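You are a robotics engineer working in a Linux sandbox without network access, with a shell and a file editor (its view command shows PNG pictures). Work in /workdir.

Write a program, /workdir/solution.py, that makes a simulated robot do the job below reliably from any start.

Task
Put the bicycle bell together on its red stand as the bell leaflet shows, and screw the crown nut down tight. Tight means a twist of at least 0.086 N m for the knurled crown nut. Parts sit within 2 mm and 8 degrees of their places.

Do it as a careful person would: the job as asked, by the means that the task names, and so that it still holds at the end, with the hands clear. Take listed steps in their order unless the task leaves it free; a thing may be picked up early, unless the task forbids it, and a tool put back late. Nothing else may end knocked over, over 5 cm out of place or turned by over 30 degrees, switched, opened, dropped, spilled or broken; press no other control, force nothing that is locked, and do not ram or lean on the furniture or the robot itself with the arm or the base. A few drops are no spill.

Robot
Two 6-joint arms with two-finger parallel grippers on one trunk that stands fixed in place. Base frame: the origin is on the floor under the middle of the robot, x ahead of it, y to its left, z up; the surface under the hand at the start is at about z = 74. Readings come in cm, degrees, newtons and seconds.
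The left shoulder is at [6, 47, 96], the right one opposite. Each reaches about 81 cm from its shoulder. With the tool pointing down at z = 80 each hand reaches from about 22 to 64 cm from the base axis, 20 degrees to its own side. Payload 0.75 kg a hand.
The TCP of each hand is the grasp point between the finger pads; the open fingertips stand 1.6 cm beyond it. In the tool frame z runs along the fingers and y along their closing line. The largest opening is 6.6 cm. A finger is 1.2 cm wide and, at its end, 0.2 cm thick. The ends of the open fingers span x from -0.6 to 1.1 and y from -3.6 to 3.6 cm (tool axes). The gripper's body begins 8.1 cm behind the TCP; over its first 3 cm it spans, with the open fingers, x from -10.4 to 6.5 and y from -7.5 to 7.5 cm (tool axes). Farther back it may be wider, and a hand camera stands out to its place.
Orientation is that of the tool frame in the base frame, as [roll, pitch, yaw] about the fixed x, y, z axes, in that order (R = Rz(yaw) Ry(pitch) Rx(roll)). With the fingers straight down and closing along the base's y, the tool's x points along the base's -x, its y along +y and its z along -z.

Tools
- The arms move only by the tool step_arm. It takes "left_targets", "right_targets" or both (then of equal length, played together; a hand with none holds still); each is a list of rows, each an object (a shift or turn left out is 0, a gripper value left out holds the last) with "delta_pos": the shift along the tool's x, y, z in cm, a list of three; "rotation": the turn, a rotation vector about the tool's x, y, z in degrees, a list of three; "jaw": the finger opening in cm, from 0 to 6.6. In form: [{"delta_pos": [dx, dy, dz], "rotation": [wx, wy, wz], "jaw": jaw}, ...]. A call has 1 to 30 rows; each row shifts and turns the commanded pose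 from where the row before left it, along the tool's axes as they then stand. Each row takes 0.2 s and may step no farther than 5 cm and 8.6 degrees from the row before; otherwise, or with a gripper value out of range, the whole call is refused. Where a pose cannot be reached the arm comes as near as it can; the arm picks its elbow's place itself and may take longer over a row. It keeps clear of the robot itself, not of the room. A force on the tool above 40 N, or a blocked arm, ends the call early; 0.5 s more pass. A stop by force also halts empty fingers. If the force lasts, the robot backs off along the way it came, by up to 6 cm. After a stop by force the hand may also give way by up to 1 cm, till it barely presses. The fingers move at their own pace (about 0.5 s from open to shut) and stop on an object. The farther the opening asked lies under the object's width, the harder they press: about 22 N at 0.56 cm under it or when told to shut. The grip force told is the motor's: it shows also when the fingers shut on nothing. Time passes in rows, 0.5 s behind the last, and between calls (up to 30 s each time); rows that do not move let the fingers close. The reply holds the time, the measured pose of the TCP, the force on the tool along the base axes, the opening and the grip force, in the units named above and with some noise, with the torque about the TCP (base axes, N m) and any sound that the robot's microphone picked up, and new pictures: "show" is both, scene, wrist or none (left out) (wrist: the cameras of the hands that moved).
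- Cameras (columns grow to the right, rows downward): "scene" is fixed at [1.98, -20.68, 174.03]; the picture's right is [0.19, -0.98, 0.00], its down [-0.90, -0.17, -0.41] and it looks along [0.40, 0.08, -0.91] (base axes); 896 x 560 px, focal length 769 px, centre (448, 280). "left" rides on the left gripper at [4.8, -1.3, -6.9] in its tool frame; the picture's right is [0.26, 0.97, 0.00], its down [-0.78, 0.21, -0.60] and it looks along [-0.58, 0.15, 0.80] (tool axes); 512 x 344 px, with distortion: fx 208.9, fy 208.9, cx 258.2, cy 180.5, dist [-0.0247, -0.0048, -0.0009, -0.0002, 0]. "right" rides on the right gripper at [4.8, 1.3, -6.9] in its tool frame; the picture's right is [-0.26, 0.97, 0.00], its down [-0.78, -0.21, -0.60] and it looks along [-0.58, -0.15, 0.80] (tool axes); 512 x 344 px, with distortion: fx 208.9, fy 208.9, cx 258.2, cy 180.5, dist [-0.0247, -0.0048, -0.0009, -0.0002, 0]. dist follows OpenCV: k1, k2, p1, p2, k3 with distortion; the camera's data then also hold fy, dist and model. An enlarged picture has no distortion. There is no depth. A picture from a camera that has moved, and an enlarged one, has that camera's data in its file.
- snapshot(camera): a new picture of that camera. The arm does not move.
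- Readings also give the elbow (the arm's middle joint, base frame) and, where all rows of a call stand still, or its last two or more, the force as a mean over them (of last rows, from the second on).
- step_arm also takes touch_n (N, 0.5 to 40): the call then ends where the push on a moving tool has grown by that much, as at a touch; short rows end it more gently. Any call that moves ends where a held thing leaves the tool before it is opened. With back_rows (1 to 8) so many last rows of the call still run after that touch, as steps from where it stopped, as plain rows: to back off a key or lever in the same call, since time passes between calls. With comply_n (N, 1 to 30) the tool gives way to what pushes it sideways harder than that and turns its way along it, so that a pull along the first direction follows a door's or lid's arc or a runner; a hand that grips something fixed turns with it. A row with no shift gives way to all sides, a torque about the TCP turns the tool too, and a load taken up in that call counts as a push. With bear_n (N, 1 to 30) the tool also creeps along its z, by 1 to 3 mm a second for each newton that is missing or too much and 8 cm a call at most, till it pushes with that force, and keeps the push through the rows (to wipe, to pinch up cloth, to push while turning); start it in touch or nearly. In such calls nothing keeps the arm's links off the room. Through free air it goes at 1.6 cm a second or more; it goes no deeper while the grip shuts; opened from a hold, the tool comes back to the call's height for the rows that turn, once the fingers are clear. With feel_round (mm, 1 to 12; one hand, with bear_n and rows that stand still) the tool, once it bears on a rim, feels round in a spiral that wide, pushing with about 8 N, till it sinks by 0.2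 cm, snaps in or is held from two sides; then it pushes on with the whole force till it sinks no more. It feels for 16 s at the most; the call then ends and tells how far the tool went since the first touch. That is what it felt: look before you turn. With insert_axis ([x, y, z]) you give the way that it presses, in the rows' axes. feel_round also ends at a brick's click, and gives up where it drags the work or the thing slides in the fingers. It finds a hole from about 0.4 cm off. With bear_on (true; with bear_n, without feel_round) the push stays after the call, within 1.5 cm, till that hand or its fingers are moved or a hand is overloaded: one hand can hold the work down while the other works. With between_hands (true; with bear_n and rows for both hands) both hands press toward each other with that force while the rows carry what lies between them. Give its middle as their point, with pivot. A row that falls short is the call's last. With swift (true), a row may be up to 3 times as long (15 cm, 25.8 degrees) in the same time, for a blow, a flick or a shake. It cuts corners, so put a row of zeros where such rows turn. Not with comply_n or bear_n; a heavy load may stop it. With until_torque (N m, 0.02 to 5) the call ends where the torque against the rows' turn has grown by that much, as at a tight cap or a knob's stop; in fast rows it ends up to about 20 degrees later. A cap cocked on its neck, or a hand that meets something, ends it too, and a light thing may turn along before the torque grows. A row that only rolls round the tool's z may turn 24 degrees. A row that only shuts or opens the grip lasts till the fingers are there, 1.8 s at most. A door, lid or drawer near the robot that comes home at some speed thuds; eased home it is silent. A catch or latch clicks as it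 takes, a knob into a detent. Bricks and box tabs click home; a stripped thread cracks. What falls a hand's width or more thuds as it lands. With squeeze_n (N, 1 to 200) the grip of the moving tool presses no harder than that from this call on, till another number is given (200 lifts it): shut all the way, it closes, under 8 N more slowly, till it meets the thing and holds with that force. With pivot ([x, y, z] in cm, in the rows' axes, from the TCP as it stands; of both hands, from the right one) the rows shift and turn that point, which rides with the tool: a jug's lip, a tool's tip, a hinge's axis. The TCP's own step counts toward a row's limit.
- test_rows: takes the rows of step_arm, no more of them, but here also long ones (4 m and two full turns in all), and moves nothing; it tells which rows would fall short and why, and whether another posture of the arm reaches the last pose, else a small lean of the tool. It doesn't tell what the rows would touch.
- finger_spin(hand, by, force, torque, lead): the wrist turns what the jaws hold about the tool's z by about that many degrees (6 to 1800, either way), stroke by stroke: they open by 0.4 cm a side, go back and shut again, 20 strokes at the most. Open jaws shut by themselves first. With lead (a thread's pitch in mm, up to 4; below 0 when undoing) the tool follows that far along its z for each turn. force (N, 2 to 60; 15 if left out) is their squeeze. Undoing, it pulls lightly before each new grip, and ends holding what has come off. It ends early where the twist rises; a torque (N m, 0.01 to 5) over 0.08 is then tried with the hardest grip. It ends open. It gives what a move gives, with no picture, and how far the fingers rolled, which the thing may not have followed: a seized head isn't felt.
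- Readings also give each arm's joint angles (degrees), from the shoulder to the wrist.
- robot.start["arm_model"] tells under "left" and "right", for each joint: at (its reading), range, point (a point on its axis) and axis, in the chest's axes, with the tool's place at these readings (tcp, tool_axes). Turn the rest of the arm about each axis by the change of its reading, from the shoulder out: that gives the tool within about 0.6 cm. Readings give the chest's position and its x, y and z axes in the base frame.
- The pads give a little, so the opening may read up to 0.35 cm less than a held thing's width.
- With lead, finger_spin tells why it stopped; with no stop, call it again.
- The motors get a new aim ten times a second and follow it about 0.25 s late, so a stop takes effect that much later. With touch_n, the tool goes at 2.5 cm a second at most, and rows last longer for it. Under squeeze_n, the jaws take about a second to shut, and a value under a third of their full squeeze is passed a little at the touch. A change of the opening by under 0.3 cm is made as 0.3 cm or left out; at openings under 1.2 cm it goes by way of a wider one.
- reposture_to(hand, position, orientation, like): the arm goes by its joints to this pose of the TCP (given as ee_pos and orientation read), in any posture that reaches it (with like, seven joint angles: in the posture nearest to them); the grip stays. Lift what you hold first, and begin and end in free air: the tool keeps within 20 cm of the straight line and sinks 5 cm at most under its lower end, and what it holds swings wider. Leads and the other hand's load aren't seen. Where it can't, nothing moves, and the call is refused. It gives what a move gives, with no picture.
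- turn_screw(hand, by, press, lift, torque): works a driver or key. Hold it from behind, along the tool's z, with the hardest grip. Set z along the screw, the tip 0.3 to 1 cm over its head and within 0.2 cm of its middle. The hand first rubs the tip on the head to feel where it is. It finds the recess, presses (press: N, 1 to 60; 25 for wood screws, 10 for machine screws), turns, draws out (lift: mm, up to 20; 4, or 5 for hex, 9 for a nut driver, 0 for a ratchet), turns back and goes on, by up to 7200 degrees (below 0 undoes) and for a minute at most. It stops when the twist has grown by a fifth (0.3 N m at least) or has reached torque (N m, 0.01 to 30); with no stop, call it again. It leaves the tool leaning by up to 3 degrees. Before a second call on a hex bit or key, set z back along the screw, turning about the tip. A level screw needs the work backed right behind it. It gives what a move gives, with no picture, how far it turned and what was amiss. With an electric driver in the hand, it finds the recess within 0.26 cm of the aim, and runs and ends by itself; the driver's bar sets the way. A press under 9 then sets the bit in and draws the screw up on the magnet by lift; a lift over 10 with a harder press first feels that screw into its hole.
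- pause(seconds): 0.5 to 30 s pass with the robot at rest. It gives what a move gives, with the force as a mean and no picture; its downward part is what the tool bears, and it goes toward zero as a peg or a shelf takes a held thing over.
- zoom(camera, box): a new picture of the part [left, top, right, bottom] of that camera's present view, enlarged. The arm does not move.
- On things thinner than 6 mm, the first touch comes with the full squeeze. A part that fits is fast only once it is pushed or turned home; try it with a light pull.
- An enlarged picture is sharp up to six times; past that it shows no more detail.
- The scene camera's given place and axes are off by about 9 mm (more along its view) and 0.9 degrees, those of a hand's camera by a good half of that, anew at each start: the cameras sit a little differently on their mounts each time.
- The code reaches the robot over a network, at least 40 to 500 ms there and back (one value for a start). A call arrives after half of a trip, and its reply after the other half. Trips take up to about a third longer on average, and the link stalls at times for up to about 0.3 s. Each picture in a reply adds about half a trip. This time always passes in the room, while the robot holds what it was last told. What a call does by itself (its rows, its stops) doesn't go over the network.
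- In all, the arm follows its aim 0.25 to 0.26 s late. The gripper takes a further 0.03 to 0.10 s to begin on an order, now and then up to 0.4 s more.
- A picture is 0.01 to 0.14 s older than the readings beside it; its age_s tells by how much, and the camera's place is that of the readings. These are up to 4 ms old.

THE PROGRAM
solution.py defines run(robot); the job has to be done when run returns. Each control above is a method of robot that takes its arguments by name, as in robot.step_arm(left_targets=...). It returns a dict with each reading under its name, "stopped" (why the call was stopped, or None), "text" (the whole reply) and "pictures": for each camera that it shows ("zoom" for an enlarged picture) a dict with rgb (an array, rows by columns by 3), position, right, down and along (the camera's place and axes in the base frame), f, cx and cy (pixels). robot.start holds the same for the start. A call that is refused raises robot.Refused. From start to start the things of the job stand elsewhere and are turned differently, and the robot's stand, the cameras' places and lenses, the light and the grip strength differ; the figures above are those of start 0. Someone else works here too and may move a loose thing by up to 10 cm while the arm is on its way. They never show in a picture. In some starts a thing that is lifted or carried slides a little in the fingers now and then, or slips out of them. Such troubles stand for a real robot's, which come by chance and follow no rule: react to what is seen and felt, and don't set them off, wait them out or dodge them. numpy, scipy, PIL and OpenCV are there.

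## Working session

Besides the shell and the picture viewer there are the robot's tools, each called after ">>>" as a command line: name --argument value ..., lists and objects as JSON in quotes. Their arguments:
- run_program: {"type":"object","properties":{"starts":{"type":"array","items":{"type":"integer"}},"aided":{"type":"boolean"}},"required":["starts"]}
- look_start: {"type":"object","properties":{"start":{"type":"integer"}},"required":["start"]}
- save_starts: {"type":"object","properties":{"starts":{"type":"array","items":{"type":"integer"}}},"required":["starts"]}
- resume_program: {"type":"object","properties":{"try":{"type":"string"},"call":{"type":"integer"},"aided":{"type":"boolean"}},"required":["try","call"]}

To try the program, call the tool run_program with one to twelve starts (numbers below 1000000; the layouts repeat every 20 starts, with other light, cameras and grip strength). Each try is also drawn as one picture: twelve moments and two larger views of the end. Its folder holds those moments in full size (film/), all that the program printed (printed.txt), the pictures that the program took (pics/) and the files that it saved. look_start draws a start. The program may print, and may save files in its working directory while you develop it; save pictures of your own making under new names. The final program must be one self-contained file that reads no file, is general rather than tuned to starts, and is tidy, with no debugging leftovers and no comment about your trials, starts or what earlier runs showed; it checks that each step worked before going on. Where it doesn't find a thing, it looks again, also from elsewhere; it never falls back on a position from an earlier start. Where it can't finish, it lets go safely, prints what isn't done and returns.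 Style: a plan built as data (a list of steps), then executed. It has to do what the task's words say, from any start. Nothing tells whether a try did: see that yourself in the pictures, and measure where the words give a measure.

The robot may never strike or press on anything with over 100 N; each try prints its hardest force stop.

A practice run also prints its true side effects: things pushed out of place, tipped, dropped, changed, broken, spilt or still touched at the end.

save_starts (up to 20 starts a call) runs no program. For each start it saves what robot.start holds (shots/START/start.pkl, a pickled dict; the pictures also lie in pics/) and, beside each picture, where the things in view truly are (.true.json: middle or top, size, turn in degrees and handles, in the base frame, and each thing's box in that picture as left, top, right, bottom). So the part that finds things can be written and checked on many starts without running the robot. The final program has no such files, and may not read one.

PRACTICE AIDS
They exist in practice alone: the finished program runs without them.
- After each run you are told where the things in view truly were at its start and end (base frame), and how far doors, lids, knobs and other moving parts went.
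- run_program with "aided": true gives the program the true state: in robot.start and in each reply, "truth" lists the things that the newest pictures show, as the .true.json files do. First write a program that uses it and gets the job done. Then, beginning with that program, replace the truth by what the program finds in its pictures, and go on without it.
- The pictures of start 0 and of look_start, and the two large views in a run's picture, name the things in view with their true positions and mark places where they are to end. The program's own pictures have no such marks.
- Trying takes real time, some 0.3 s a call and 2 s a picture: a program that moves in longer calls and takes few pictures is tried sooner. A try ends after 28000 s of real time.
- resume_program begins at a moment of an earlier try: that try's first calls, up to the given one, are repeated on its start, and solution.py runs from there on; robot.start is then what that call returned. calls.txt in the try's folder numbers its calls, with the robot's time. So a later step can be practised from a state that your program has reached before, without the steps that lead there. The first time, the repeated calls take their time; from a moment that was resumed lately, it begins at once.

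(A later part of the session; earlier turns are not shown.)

```bash
cd /workdir && ls -la . dev && cat build.sh && wc -l dev/*.py
```

```text
.:
total 304
drwxr-xr-x  8 agent agent  4096 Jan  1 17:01 .
drwxr-xr-x 22 root  root   4096 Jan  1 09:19 ..
drwxr-xr-x  2 agent agent  4096 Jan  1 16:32 __pycache__
-rw-r--r--  1 agent agent   529 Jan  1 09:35 an1.py
-rw-r--r--  1 agent agent   554 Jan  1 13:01 an10.py
-rw-r--r--  1 agent agent   872 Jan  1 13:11 an11.py
-rw-r--r--  1 agent agent   646 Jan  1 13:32 an12.py
-rw-r--r--  1 agent agent   758 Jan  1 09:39 an2.py
-rw-r--r--  1 agent agent   624 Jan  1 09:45 an3.py
-rw-r--r--  1 agent agent   928 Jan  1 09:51 an4.py
-rw-r--r--  1 agent agent  1842 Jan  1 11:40 an5.py
-rw-r--r--  1 agent agent   494 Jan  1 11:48 an6.py
-rw-r--r--  1 agent agent   722 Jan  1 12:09 an7.py
-rw-r--r--  1 agent agent   824 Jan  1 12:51 an8.py
-rw-r--r--  1 agent agent  2161 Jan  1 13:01 an9.py
-rw-r--r--  1 agent agent  1203 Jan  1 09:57 ba0.py
-rwxr-xr-x  1 agent agent   208 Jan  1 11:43 build.sh
-rw-r--r--  1 agent agent  2168 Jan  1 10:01 cal0.py
-rw-r--r--  1 agent agent   430 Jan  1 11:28 crop.py
drwxr-xr-x  2 agent agent  4096 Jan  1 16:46 dev
-rw-r--r--  1 agent agent  1601 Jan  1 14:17 fake.py
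-rw-r--r--  1 agent agent  2581 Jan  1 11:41 fing.pkl
-rw-r--r--  1 agent agent  1572 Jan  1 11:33 fing0.py
-rw-r--r--  1 agent agent  3197 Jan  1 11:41 fing1.py
-rw-r--r--  1 agent agent  1618 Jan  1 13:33 m.py
-rw-r--r--  1 agent agent   809 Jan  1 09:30 mont.py
drwxr-xr-x  2 agent agent  4096 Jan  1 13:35 pics
-rw-r--r--  1 agent agent  1127 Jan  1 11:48 plot.py
drwxr-xr-x 71 agent agent  4096 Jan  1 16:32 runs
-rw-r--r--  1 agent agent   599 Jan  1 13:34 s1.py
-rw-r--r--  1 agent agent  1190 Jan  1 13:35 s2.py
-rw-r--r--  1 agent agent  1660 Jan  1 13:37 s3.py
-rw-r--r--  1 agent agent  2796 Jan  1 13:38 s4.py
-rw-r--r--  1 agent agent   699 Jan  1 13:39 s5.py
-rw-r--r--  1 agent agent  1583 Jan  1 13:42 s6.py
-rw-r--r--  1 agent agent   850 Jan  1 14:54 sh.py
-rw-r--r--  1 agent agent  1669 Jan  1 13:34 shape.py
drwxr-xr-x 22 agent agent  4096 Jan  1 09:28 shots
-rw-r--r--  1 agent agent 64931 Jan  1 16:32 solution.py
-rw-r--r--  1 agent agent 13957 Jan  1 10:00 stand.pkl
-rw-r--r--  1 agent agent  1829 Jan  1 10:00 stand0.py
-rw-r--r--  1 agent agent  1195 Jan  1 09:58 stand1.py
-rw-r--r--  1 agent agent 14001 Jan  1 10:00 stand2.pkl
-rw-r--r--  1 agent agent  1250 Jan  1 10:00 stand2.py
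drwxr-xr-x  3 agent agent  4096 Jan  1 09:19 start0
-rw-r--r--  1 agent agent   400 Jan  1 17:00 t0.py
-rw-r--r--  1 agent agent   896 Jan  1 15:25 t1.py
-rw-r--r--  1 agent agent   637 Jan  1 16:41 t2.py
-rw-r--r--  1 agent agent   786 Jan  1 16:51 t3.py
-rw-r--r--  1 agent agent   568 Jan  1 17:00 t4.py
-rw-r--r--  1 agent agent   850 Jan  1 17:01 t5.py
-rw-r--r--  1 agent agent  4473 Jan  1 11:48 tools.py

dev:
total 188
drwxr-xr-x 2 agent agent  4096 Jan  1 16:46 .
drwxr-xr-x 8 agent agent  4096 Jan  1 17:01 ..
-rw-r--r-- 1 agent agent 17311 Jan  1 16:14 arm.py
-rw-r--r-- 1 agent agent  4546 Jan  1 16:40 cal.py
-rw-r--r-- 1 agent agent  1741 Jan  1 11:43 dbg.py
-rw-r--r-- 1 agent agent   777 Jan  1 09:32 e1.py
-rw-r--r-- 1 agent agent   819 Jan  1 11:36 e10.py
-rw-r--r-- 1 agent agent  2524 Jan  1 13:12 e11.py
-rw-r--r-- 1 agent agent  1041 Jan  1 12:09 e12.py
-rw-r--r-- 1 agent agent  1283 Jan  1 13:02 e13.py
-rw-r--r-- 1 agent agent  1968 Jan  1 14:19 e14.py
-rw-r--r-- 1 agent agent  1976 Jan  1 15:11 e15.py
-rw-r--r-- 1 agent agent   615 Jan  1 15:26 e16.py
-rw-r--r-- 1 agent agent  3131 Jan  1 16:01 e17.py
-rw-r--r-- 1 agent agent  1804 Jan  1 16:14 e18.py
-rw-r--r-- 1 agent agent  2537 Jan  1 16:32 e19.py
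-rw-r--r-- 1 agent agent   513 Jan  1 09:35 e2.py
-rw-r--r-- 1 agent agent  1053 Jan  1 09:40 e3.py
-rw-r--r-- 1 agent agent   780 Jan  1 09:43 e4.py
-rw-r--r-- 1 agent agent   755 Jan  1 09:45 e5.py
-rw-r--r-- 1 agent agent  1602 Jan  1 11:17 e6.py
-rw-r--r-- 1 agent agent   469 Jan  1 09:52 e7.py
-rw-r--r-- 1 agent agent  1174 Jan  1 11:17 e8.py
-rw-r--r-- 1 agent agent  1151 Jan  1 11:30 e9.py
-rw-r--r-- 1 agent agent  1645 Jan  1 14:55 ex.py
-rw-r--r-- 1 agent agent  5989 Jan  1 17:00 find.py
-rw-r--r-- 1 agent agent  8418 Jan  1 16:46 geo.py
-rw-r--r-- 1 agent agent  9889 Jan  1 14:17 job.py
-rw-r--r-- 1 agent agent  1457 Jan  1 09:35 kin.py
-rw-r--r-- 1 agent agent  5916 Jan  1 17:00 kit.py
-rw-r--r-- 1 agent agent  2865 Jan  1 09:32 lib0.py
-rw-r--r-- 1 agent agent  4593 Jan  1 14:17 room.py
-rw-r--r-- 1 agent agent 10665 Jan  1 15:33 vis.py
#!/bin/bash
# usage: build.sh module...   (geo vis dbg are always first)
cd /workdir/dev; cat geo.py vis.py dbg.py $(for m in "$@"; do echo $m.py; done) > ../solution.py; python3 -m py_compile ../solution.py
   333 dev/arm.py
    88 dev/cal.py
    17 dev/dbg.py
    23 dev/e1.py
    16 dev/e10.py
    37 dev/e11.py
    18 dev/e12.py
    26 dev/e13.py
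    41 dev/e14.py
    27 dev/e15.py
    11 dev/e16.py
    49 dev/e17.py
    30 dev/e18.py
    37 dev/e19.py
    12 dev/e2.py
    21 dev/e3.py
    21 dev/e4.py
    16 dev/e5.py
    34 dev/e6.py
     7 dev/e7.py
    19 dev/e8.py
    19 dev/e9.py
    33 dev/ex.py
   100 dev/find.py
   207 dev/geo.py
   201 dev/job.py
    27 dev/kin.py
    89 dev/kit.py
    54 dev/lib0.py
    91 dev/room.py
   201 dev/vis.py
  1905 total
```

```bash
cd /workdir && cat dev/geo.py dev/vis.py dev/dbg.py
```

```text
import numpy as np
import cv2
from numpy.lib.stride_tricks import sliding_window_view
from scipy.optimize import least_squares, lsq_linear
from scipy.spatial import ConvexHull, cKDTree
from scipy.spatial.transform import Rotation

# Lengths are in cm and angles in degrees. A pose is a 4 x 4 matrix.

UP = np.array([0.0, 0.0, 1.0])
RNG = np.random.default_rng(0)


# ---------------------------------------------------------------- poses

def unit(v):
    v = np.asarray(v, float)
    return v / np.maximum(np.linalg.norm(v, axis=-1, keepdims=True), 1e-12)


def turn(vector):
    return Rotation.from_rotvec(np.array(vector, float), degrees=True).as_matrix()


def turn_vector(matrix):
    return Rotation.from_matrix(matrix).as_rotvec(degrees=True)


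def pose(position=(0, 0, 0), axes=np.eye(3)):
    result = np.zeros(np.broadcast_shapes(np.shape(position)[:-1], np.shape(axes)[:-2]) + (4, 4))
    result[..., :3, :3], result[..., :3, 3], result[..., 3, 3] = axes, position, 1
    return result


def about(axis, angle):
    """The pose, or the poses, turned about the x (0), y (1) or z (2) axis."""
    i, j = (axis + 1) % 3, (axis + 2) % 3
    result = pose(np.zeros(np.shape(angle) + (3,)))
    result[..., i, i] = result[..., j, j] = np.cos(np.radians(angle))
    result[..., j, i] = np.sin(np.radians(angle))
    result[..., i, j] = -result[..., j, i]
    return result


def spun(yaw, position=(0, 0, 0)):
    return pose(position) @ about(2, yaw)


def inverse(a):
    return np.linalg.inv(a)


def apply(a, points):
    """Points moved by a pose; a stack of poses gives a stack of results."""
    points = np.asarray(points, float)
    shift = a[..., :3, 3] if a.ndim == 2 or points.ndim == 1 else a[..., None, :3, 3]
    return points @ np.swapaxes(a[..., :3, :3], -1, -2) + shift


def nudge(step, pivot):
    """The motion that turns by step[3:] about the pivot and then shifts by step[:3]."""
    axes = turn(step[3:])
    return pose(pivot + step[:3] - axes @ pivot, axes)


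def gap(a, b, pivot):
    """The step that takes the pose b to the pose a."""
    motion = a @ inverse(b)
    return np.r_[apply(motion, pivot) - pivot, turn_vector(motion[:3, :3])]


def between(start, end, count):
    """Poses on the straight way from one pose to another, without the first."""
    step = gap(end, start, start[:3, 3])
    return np.array([nudge(step * k / count, start[:3, 3]) @ start for k in range(1, count + 1)])


def raised(a, height):
    return pose(UP * height) @ a


def slant(a):
    return np.degrees(np.arccos(np.clip(a[2, 2], -1, 1)))


def heading(a):
    return np.degrees(np.arctan2(a[1, 0] - a[0, 1], a[0, 0] + a[1, 1]))


def wrap(angle, period=360):
    return (angle + period / 2) % period - period / 2


# ---------------------------------------------------------------- meshes

class Mesh:
    """Triangles, and edges as (start, end, normal of one face, normal of the other).

    An edge's weights say how much it counts in a picture as an outline and as a crease."""

    def __init__(self, triangles, edges, weights):
        self.triangles, self.edges, self.weights = triangles, edges, weights

    def __add__(self, other):
        return Mesh(np.concatenate([self.triangles, other.triangles]), np.concatenate([self.edges, other.edges]),
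                    np.concatenate([self.weights, other.weights]))

    def at(self, where):
        edges = self.edges @ where[:3, :3].T
        edges[:, :2] += where[:3, 3]
        return Mesh(apply(where, self.triangles), edges, self.weights)

    def weighted(self, factor):
        return Mesh(self.triangles, self.edges, self.weights * factor)

    def cloud(self, spacing):
        """Points spread over the surface."""
        a, b, c = self.triangles.transpose(1, 0, 2)
        area = np.cumsum(np.linalg.norm(np.cross(b - a, c - a), axis=1)) / 2
        count = int(4 * area[-1] / spacing ** 2) + 1
        face = np.searchsorted(area, np.linspace(0, area[-1], count, endpoint=False))
        share = np.random.default_rng(0).dirichlet([1, 1, 1], count)
        points = np.concatenate([np.einsum('nk,nkd->nd', share, self.triangles[face]), a])
        return points[np.unique(np.round(points / spacing), axis=0, return_index=True)[1]]


def join(meshes):
    return sum(meshes[1:], meshes[0])


def loft(rings, crease=0.6):
    """The skin over a stack of anticlockwise rings of points."""
    a = np.asarray(rings, float)
    b = np.roll(a, -1, axis=1)
    normal = unit(np.cross(b[1:] - a[:-1], a[1:] - b[:-1]))
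    edges = np.concatenate([np.stack(group, axis=2).reshape(-1, 4, 3) for group in (
        (a[1:-1], b[1:-1], normal[:-1], normal[1:]), (a[:-1], a[1:], np.roll(normal, 1, axis=1), normal))])
    bend = np.sum(edges[:, 2] * edges[:, 3], axis=1)
    real = (np.linalg.norm(edges[:, 0] - edges[:, 1], axis=1) > 1e-6) & (bend < 0.99999)
    triangles = np.concatenate([np.stack(group, axis=2).reshape(-1, 3, 3) for group in (
        (a[:-1], b[:-1], b[1:]), (a[:-1], b[1:], a[1:]))])
    sides = triangles[:, 1:] - triangles[:, :1]
    solid = np.linalg.norm(np.cross(sides[:, 0], sides[:, 1]), axis=1) > 1e-9
    weights = np.stack([np.ones(len(edges)), crease * (bend < 0.82)], axis=1)
    return Mesh(triangles[solid], edges[real], weights[real])


def circle(count, start=0.0, end=360.0):
    angle = np.radians(np.linspace(start, end, count, endpoint=end - start < 360))
    return np.stack([np.cos(angle), np.sin(angle)], axis=1)


def lathe(profile, centre=(0, 0), count=24, crease=0.6):
    """A solid of revolution from (radius, z) pairs, which run outward below and inward above."""
    return loft([np.c_[radius * circle(count) + centre, np.full(count, z)] for radius, z in profile], crease)


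def tube(inner, outer, bottom, top, centre=(0, 0), count=24):
    return lathe([(inner, bottom), (outer, bottom), (outer, top), (inner, top), (inner, bottom), (outer, bottom)],
                 centre, count)


def bush(inner, outer, top, chamfer=0.035):
    return lathe([(inner, 0), (outer, 0), (outer, top - chamfer), (outer - chamfer, top), (inner + chamfer, top),
                  (inner, top - chamfer), (inner, 0), (outer, 0)], count=32)


def pin(radius, bottom, top, chamfer, centre=(0, 0)):
    return lathe([(0, bottom), (radius, bottom), (radius, top - chamfer), (radius - chamfer, top), (0, top)], centre, 20)


def prism(outline, bottom, top, middle=None):
    """An upright solid whose whole outline can be seen from its middle."""
    outline = np.asarray(outline, float)
    middle = np.tile(outline.mean(axis=0) if middle is None else middle, (len(outline), 1))
    layers = ((middle, bottom), (outline, bottom), (outline, top), (middle, top))
    return loft([np.c_[ring, np.full(len(ring), z)] for ring, z in layers])


def teeth(angles, pitch, root, tip, foot, crest):
    """The outline of teeth that stand at these angles; foot and crest are their widths as shares of the pitch."""
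    angle = np.radians(np.add.outer(angles, pitch / 2 * np.array([-foot, -crest, crest, foot])))
    return (np.stack([np.cos(angle), np.sin(angle)], axis=-1) * np.array([root, tip, tip, root])[:, None]).reshape(-1, 2)


def cog(count, bore, root, tip, foot, crest, height):
    rim = teeth(np.arange(count) * 360 / count, 360 / count, root, tip, foot, crest)
    hole = bore * unit(rim)
    layers = ((hole, 0), (rim, 0), (rim, height), (hole, height), (hole, 0), (rim, 0))
    mesh = loft([np.c_[ring, np.full(len(ring), z)] for ring, z in layers])
    upright = np.abs(mesh.edges[:, 0, 2] - mesh.edges[:, 1, 2]) > 0
    return mesh.weighted(np.where(upright, 0.25, 1)[:, None])


def box(x0, x1, y0, y1, z0, z1):
    return prism([(x0, y0), (x1, y0), (x1, y1), (x0, y1)], z0, z1)


def soft_box(x0, x1, y0, y1, z0, z1, radius):
    """A box with rounded edges, which show only in its outline."""
    corners = np.repeat([(x1 - radius, y1 - radius), (x0 + radius, y1 - radius),
                         (x0 + radius, y0 + radius), (x1 - radius, y0 + radius)], 3, axis=0)
    outward = np.concatenate([circle(3, start, start + 90) for start in (0, 90, 180, 270)])
    layers = [(corners + outward * radius * c, (z0 + radius if k < 3 else z1 - radius) + radius * s)
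              for k, (c, s) in enumerate(np.r_[circle(3, -80, 0), circle(3, 0, 80)])]
    middle = np.tile(corners.mean(axis=0), (12, 1))
    return loft([np.c_[ring, np.full(12, z)] for ring, z in [(middle, z0), *layers, (middle, z1)]], 0)


# ---------------------------------------------------------------- pictures

# How much a picture's pose strays from the arm's readings, as a covariance of steps.
WOBBLE = np.diag([0.03, 0.03, 0.03, 0.1, 0.1, 0.1]) ** 2


def camera_pose(picture):
    left, _, right = np.linalg.svd(np.transpose([picture['right'], picture['down'], picture['along']]))
    return pose(picture['position'], left @ right)


class View:
    """A picture without distortion, and the pose of the camera that took it."""

    def __init__(self, picture, camera):
        self.rgb, self.camera = picture['rgb'], camera
        self.f, self.centre = picture['f'], np.array([picture['cx'], picture['cy']]) - 0.5
        self.size = np.array(self.rgb.shape[1::-1])
        smooth = cv2.GaussianBlur(self.rgb.astype(np.float32), (0, 0), 1.0)
        self.slopes = [cv2.Sobel(smooth, cv2.CV_32F, dx, 1 - dx, scale=1 / 8) for dx in (1, 0)]

    @property
    def eye(self):
        return self.camera[:3, 3]

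    def project(self, points):
        """Pixels and depths."""
        local = apply(inverse(self.camera), points)
        return self.centre + self.f * local[..., :2] / np.maximum(local[..., 2:], 0.1), local[..., 2]

    def rays(self, pixels):
        flat = (np.asarray(pixels, float) - self.centre) / self.f
        return np.concatenate([flat, np.ones_like(flat[..., :1])], axis=-1) @ self.camera[:3, :3].T

    def on_level(self, pixels, z):
        rays = self.rays(pixels)
        return self.eye + rays * (z - self.eye[2]) / rays[..., 2:]

    def inside(self, pixels, margin=3):
        return np.all((pixels >= margin) & (pixels < self.size - 1 - margin), axis=-1)

    def facing(self, mesh):
        """The mesh's triangles that face the camera, as pixels and depths."""
        t = mesh.triangles
        pixels, depth = self.project(t[np.sum(np.cross(t[:, 1] - t[:, 0], t[:, 2] - t[:, 0]) * (self.eye - t[:, 0]), 1) > 0])
        keep = (depth.min(1) > 0.5) & np.all((pixels.max(1) > 0) & (pixels.min(1) < self.size), axis=1)
        return pixels[keep], depth[keep]

    def hidden(self, points, mesh):
        pixels, depth = self.project(points)
        corners, corner_depth = self.facing(mesh)
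        low, high = corners.min(1), corners.max(1)
        u, v = pixels[:, :1], pixels[:, 1:]
        i, j = np.nonzero((u > low[:, 0]) & (u < high[:, 0]) & (v > low[:, 1]) & (v < high[:, 1]))
        spokes = corners[j] - pixels[i, None]
        a, b = np.roll(spokes, -1, axis=1), np.roll(spokes, -2, axis=1)
        share = a[..., 1] * b[..., 0] - a[..., 0] * b[..., 1]
        share /= np.maximum(share.sum(1, keepdims=True), 1e-9)
        covered = (share.min(1) >= 0) & (np.sum(share / corner_depth[j], 1) * (depth[i] - 0.04) > 1)
        return np.isin(np.arange(len(points)), i[covered])

    def mask(self, mesh):
        image = np.zeros(self.rgb.shape[:2], np.uint8)
        for corners in np.round(self.facing(mesh)[0] * 8).astype(np.int32):
            cv2.fillConvexPoly(image, corners, 1, shift=3)
        return image > 0

    def outline(self, mesh, cover=None, spacing=4.0):
        """Points on the edges that can be seen: points, normals in the picture, weights, edge numbers, shares."""
        start, end, left, right = mesh.edges.transpose(1, 0, 2)
        sight = self.eye - (start + end) / 2
        faces = (np.sum(left * sight, 1) > 0).astype(int) + (np.sum(right * sight, 1) > 0)
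        weight = np.where(faces == 1, mesh.weights[:, 0], mesh.weights[:, 1] * (faces == 2))
        (a, depth_a), (b, depth_b) = self.project(start), self.project(end)
        length = np.linalg.norm(b - a, axis=1) * (weight > 0) * (np.minimum(depth_a, depth_b) > 1)
        total = np.cumsum(length)
        marks = np.arange(spacing / 2, total[-1], spacing)
        edge = np.searchsorted(total, marks)
        share = 1 - (total[edge] - marks) / length[edge]
        points = start[edge] + (end - start)[edge] * share[:, None]
        keep = self.inside(self.project(points)[0])
        keep[keep] = ~self.hidden(points[keep], mesh if cover is None else mesh + cover)
        edge = edge[keep]
        return points[keep], unit((b - a)[edge])[:, ::-1] * (1, -1), weight[edge], edge, share[keep]

    def steps(self, points, normals, reach):
        """Where colour steps lie along each normal, in pixels from the point, and how clear they are (0 to 1)."""
        offsets = np.arange(-reach - 1, reach + 2)
        grid = (self.project(points)[0][:, None] + offsets[:, None] * normals[:, None]).astype(np.float32)
        gx, gy = (cv2.remap(slope, grid, None, cv2.INTER_LINEAR) for slope in self.slopes)
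        nx, ny = normals.T[:, :, None, None]
        across, along = np.linalg.norm(gx * nx + gy * ny, axis=2), np.linalg.norm(gy * nx - gx * ny, axis=2)
        before, here, after = across[:, :-2], across[:, 1:-1], across[:, 2:]
        peak = (here >= before) & (here > after)
        clear = np.maximum(here - 1.3 * along[:, 1:-1], 0) ** 2
        fine = np.clip((after - before) / np.maximum(2 * (2 * here - before - after), 1e-6), -0.5, 0.5)
        return offsets[1:-1] + fine, peak * clear / (clear + 25)

    def rates(self, points, normals, pivot):
        """How far each point moves along its normal, in pixels, for each part of a step about the pivot."""
        pixels, depth = self.project(points)
        inward = -np.sum(normals * (pixels - self.centre), 1) / self.f
        push = np.c_[normals, inward] @ self.camera[:3, :3].T * (self.f / depth[:, None])
        return np.c_[push, np.radians(np.cross(points - pivot, push))]


class Match:
    """Where a mesh fits the pictures, how much of its edge length is found there, and how sure that place is."""

    def __init__(self, where, score=0.0, count=0, information=None):
        self.pose, self.score, self.count, self.information = where, score, count, information


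def gather(views, mesh, cover, pivot, reach, spacing):
    """Rates, weights, step offsets and step clearness for all edge points in all views."""
    found = []
    for view in views:
        points, normals, weight = view.outline(mesh, cover(view) if callable(cover) else cover, spacing)[:3]
        if len(points):
            found.append((view.rates(points, normals, pivot), weight, *view.steps(points, normals, reach)))
    return [np.concatenate(column) for column in zip(*found)] if found else None


def search(rates, weight, clear, spread, draws=1200):
    """The step, drawn from the spread, that brings most edge points onto colour steps."""
    reach = clear.shape[1] // 2
    values, vectors = np.linalg.eigh(spread.T @ (rates.T * weight) @ rates @ spread / weight.sum())
    basis, scale = spread @ vectors, np.sqrt(np.maximum(values, 1e-9))
    rows = np.arange(len(rates)) * clear.shape[1]
    moves = (rates @ basis).T.astype(np.float32)
    best, width = np.zeros((1, len(scale))), max(scale.max() / 3.5, 1.0)
    jitter = np.ones(len(scale))
    while True:
        span = np.arange(-int(2.5 * width), int(2.5 * width) + 1)
        padded = np.pad(clear, ((0, 0), (span[-1], span[-1])))
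        table = np.max([padded[:, k:k + clear.shape[1]] * np.exp(-0.5 * (s / width) ** 2) for k, s in enumerate(span)], 0)
        table = ((table - table.mean(1, keepdims=True)) * weight[:, None]).astype(np.float32).ravel()
        trials = np.r_[best, best[RNG.integers(len(best), size=draws)] + RNG.normal(size=(draws, len(scale))) * jitter]
        cells = np.clip(trials.astype(np.float32) @ moves + reach + 0.5, 0, 2 * reach).astype(int) + rows
        merit = table[cells].sum(1) / weight.sum() - 0.002 * np.sum(trials ** 2, 1)
        best = trials[np.argsort(-merit)[:16]]
        if width <= 1.0:
            return basis @ best[0]
        jitter, width = np.minimum(0.6 * width / scale, 0.6), max(width * 0.6, 1.0)


def fit(views, mesh, guess, spread, cover=None, pivot=None, spacing=4.0):
    """Fits a mesh to pictures. The columns of spread are the likely steps about the pivot (one sigma each)."""
    pivot = guess[:3, 3].copy() if pivot is None else pivot
    spread = np.diag(spread) if np.ndim(spread) == 1 else spread
    spread = spread[:, np.any(spread != 0, axis=0)]
    found = gather(views, mesh.at(guess), cover, pivot, 1, 3 * spacing)
    if found is None:
        return Match(guess)
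    reach = int(np.clip(3 * np.sqrt(np.mean(np.sum((found[0] @ spread) ** 2, 1))) + 4, 6, 90))
    rates, weight, _, clear = gather(views, mesh.at(guess), cover, pivot, reach, 1.5 * spacing)
    amount = np.linalg.lstsq(spread, search(rates, weight, clear, spread), rcond=None)[0]
    for width in (2.0, 1.2, 0.9):
        step = spread @ amount
        found = gather(views, mesh.at(nudge(step, pivot) @ guess), cover, pivot + step[:3], 6, spacing)
        if found is None:
            return Match(guess)
        rates, weight, offsets, clear = found
        moves, base = rates @ spread, amount.copy()
        for _ in range(8):
            near = clear * np.exp(-0.5 * ((offsets - (moves @ (amount - base))[:, None]) / width) ** 2)
            total = near.sum(1)
            trust = 0.15 * weight * total / (total + 0.25)
            aim = np.sum(near * offsets, 1) / (total + 1e-9) + moves @ base
            amount = np.linalg.solve((moves.T * trust) @ moves + np.eye(len(amount)), moves.T @ (trust * aim))
    score = np.sum(weight * near.max(1)) / weight.sum()
    return Match(nudge(spread @ amount, pivot) @ guess, score, weight.sum(), (rates.T * trust) @ rates)


class Belief:
    """A pose and the covariance of steps about its origin."""

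    def __init__(self, where, covariance):
        self.pose, self.covariance = where, np.diag(covariance) ** 2 if np.ndim(covariance) == 1 else covariance

    def take(self, match, wobble):
        """Takes in a match that was fitted from this belief, widened by the wobble."""
        origin, wide = self.pose[:3, 3], self.covariance + wobble
        gain = self.covariance @ inverse(wide)
        narrow = inverse(inverse(wide) + match.information)
        self.pose = nudge(gain @ gap(match.pose, self.pose, origin), origin) @ self.pose
        self.covariance = self.covariance - gain @ (wide - narrow) @ gain.T


def best_fit(view, mesh, guess, covariance, enough, tries, **options):
    best, spread = Match(guess), np.linalg.cholesky(covariance)
    for _ in range(tries):
        match = fit([view], mesh, guess, spread, **options)
        if match.score > 0.2 and np.trace(covariance[:3, :3]) > 0.1:
            match = fit([view], mesh, match.pose, np.array([0.1, 0.1, 0.1, 0.7, 0.7, 0.7]), **options)
        best = max(best, match, key=lambda m: m.score)
        if best.score > enough:
            break
    return best
import pickle, time  #D
np.set_printoptions(precision=3, suppress=True, linewidth=220)  #D
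_LOG = {'n': 0, 't': 0.0, 'cpu': time.process_time()}  #D
def note(*a):  #D
    with open('log.txt', 'a') as f: print('[%d %d]' % (_LOG['t'], time.process_time() - _LOG['cpu']), *['%.3f' % x if isinstance(x, float) else np.round(x, 3) if isinstance(x, (list, np.ndarray)) and len(x) and not isinstance(x[0], (str, tuple)) else x for x in a], file=f)  #D
def record(arm, view):  #D
    _LOG['n'] += 1; view.n = _LOG['n']  #D
    with open('views.pkl', 'ab') as f: pickle.dump(dict(n=view.n, png=cv2.imencode('.png', view.rgb)[1], f=view.f, cx=view.centre[0] + .5, cy=view.centre[1] + .5, camera=view.camera, q=view.q, hand=view.hand, jaw=arm.jaw, arm=arm.hand, t=arm.time, tag=_LOG.get('tag', '')), f)  #D
def trace(arm):  #D
    _LOG['t'] = arm.time  #D
    with open('trace.pkl', 'ab') as f: pickle.dump((arm.hand, arm.time, np.array(arm.aim), arm.q, arm.jaw, arm.reply[arm.hand + '_contact_force'], arm.reply[arm.hand + '_grip_force'], _LOG.get('tag', ''), arm.reply[arm.hand + '_moment']), f)  #D
def show(view, meshes, text='', cover=None):  #D
    im = cv2.resize(view.rgb[:, :, ::-1], None, fx=1.5, fy=1.5, interpolation=cv2.INTER_CUBIC)  #D
    for mesh, col in zip(meshes if isinstance(meshes, list) else [meshes], ((0, 255, 0), (0, 0, 255), (255, 255, 0), (255, 0, 255))):  #D
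        for p in (view.project(view.outline(mesh, cover, 5.)[0])[0] + .5) * 1.5 - .5: cv2.circle(im, tuple(np.round(p * 4).astype(int)), 3, col, -1, cv2.LINE_AA, 2)  #D
    cv2.putText(im, '%d t%d %s' % (view.n, _LOG['t'], text), (4, 40), 0, .7, (0, 255, 255), 2, cv2.LINE_AA)  #D
    _LOG['s'] = _LOG.get('s', 0) + 1; cv2.imwrite('s%03d.jpg' % _LOG['s'], im)  #D
```

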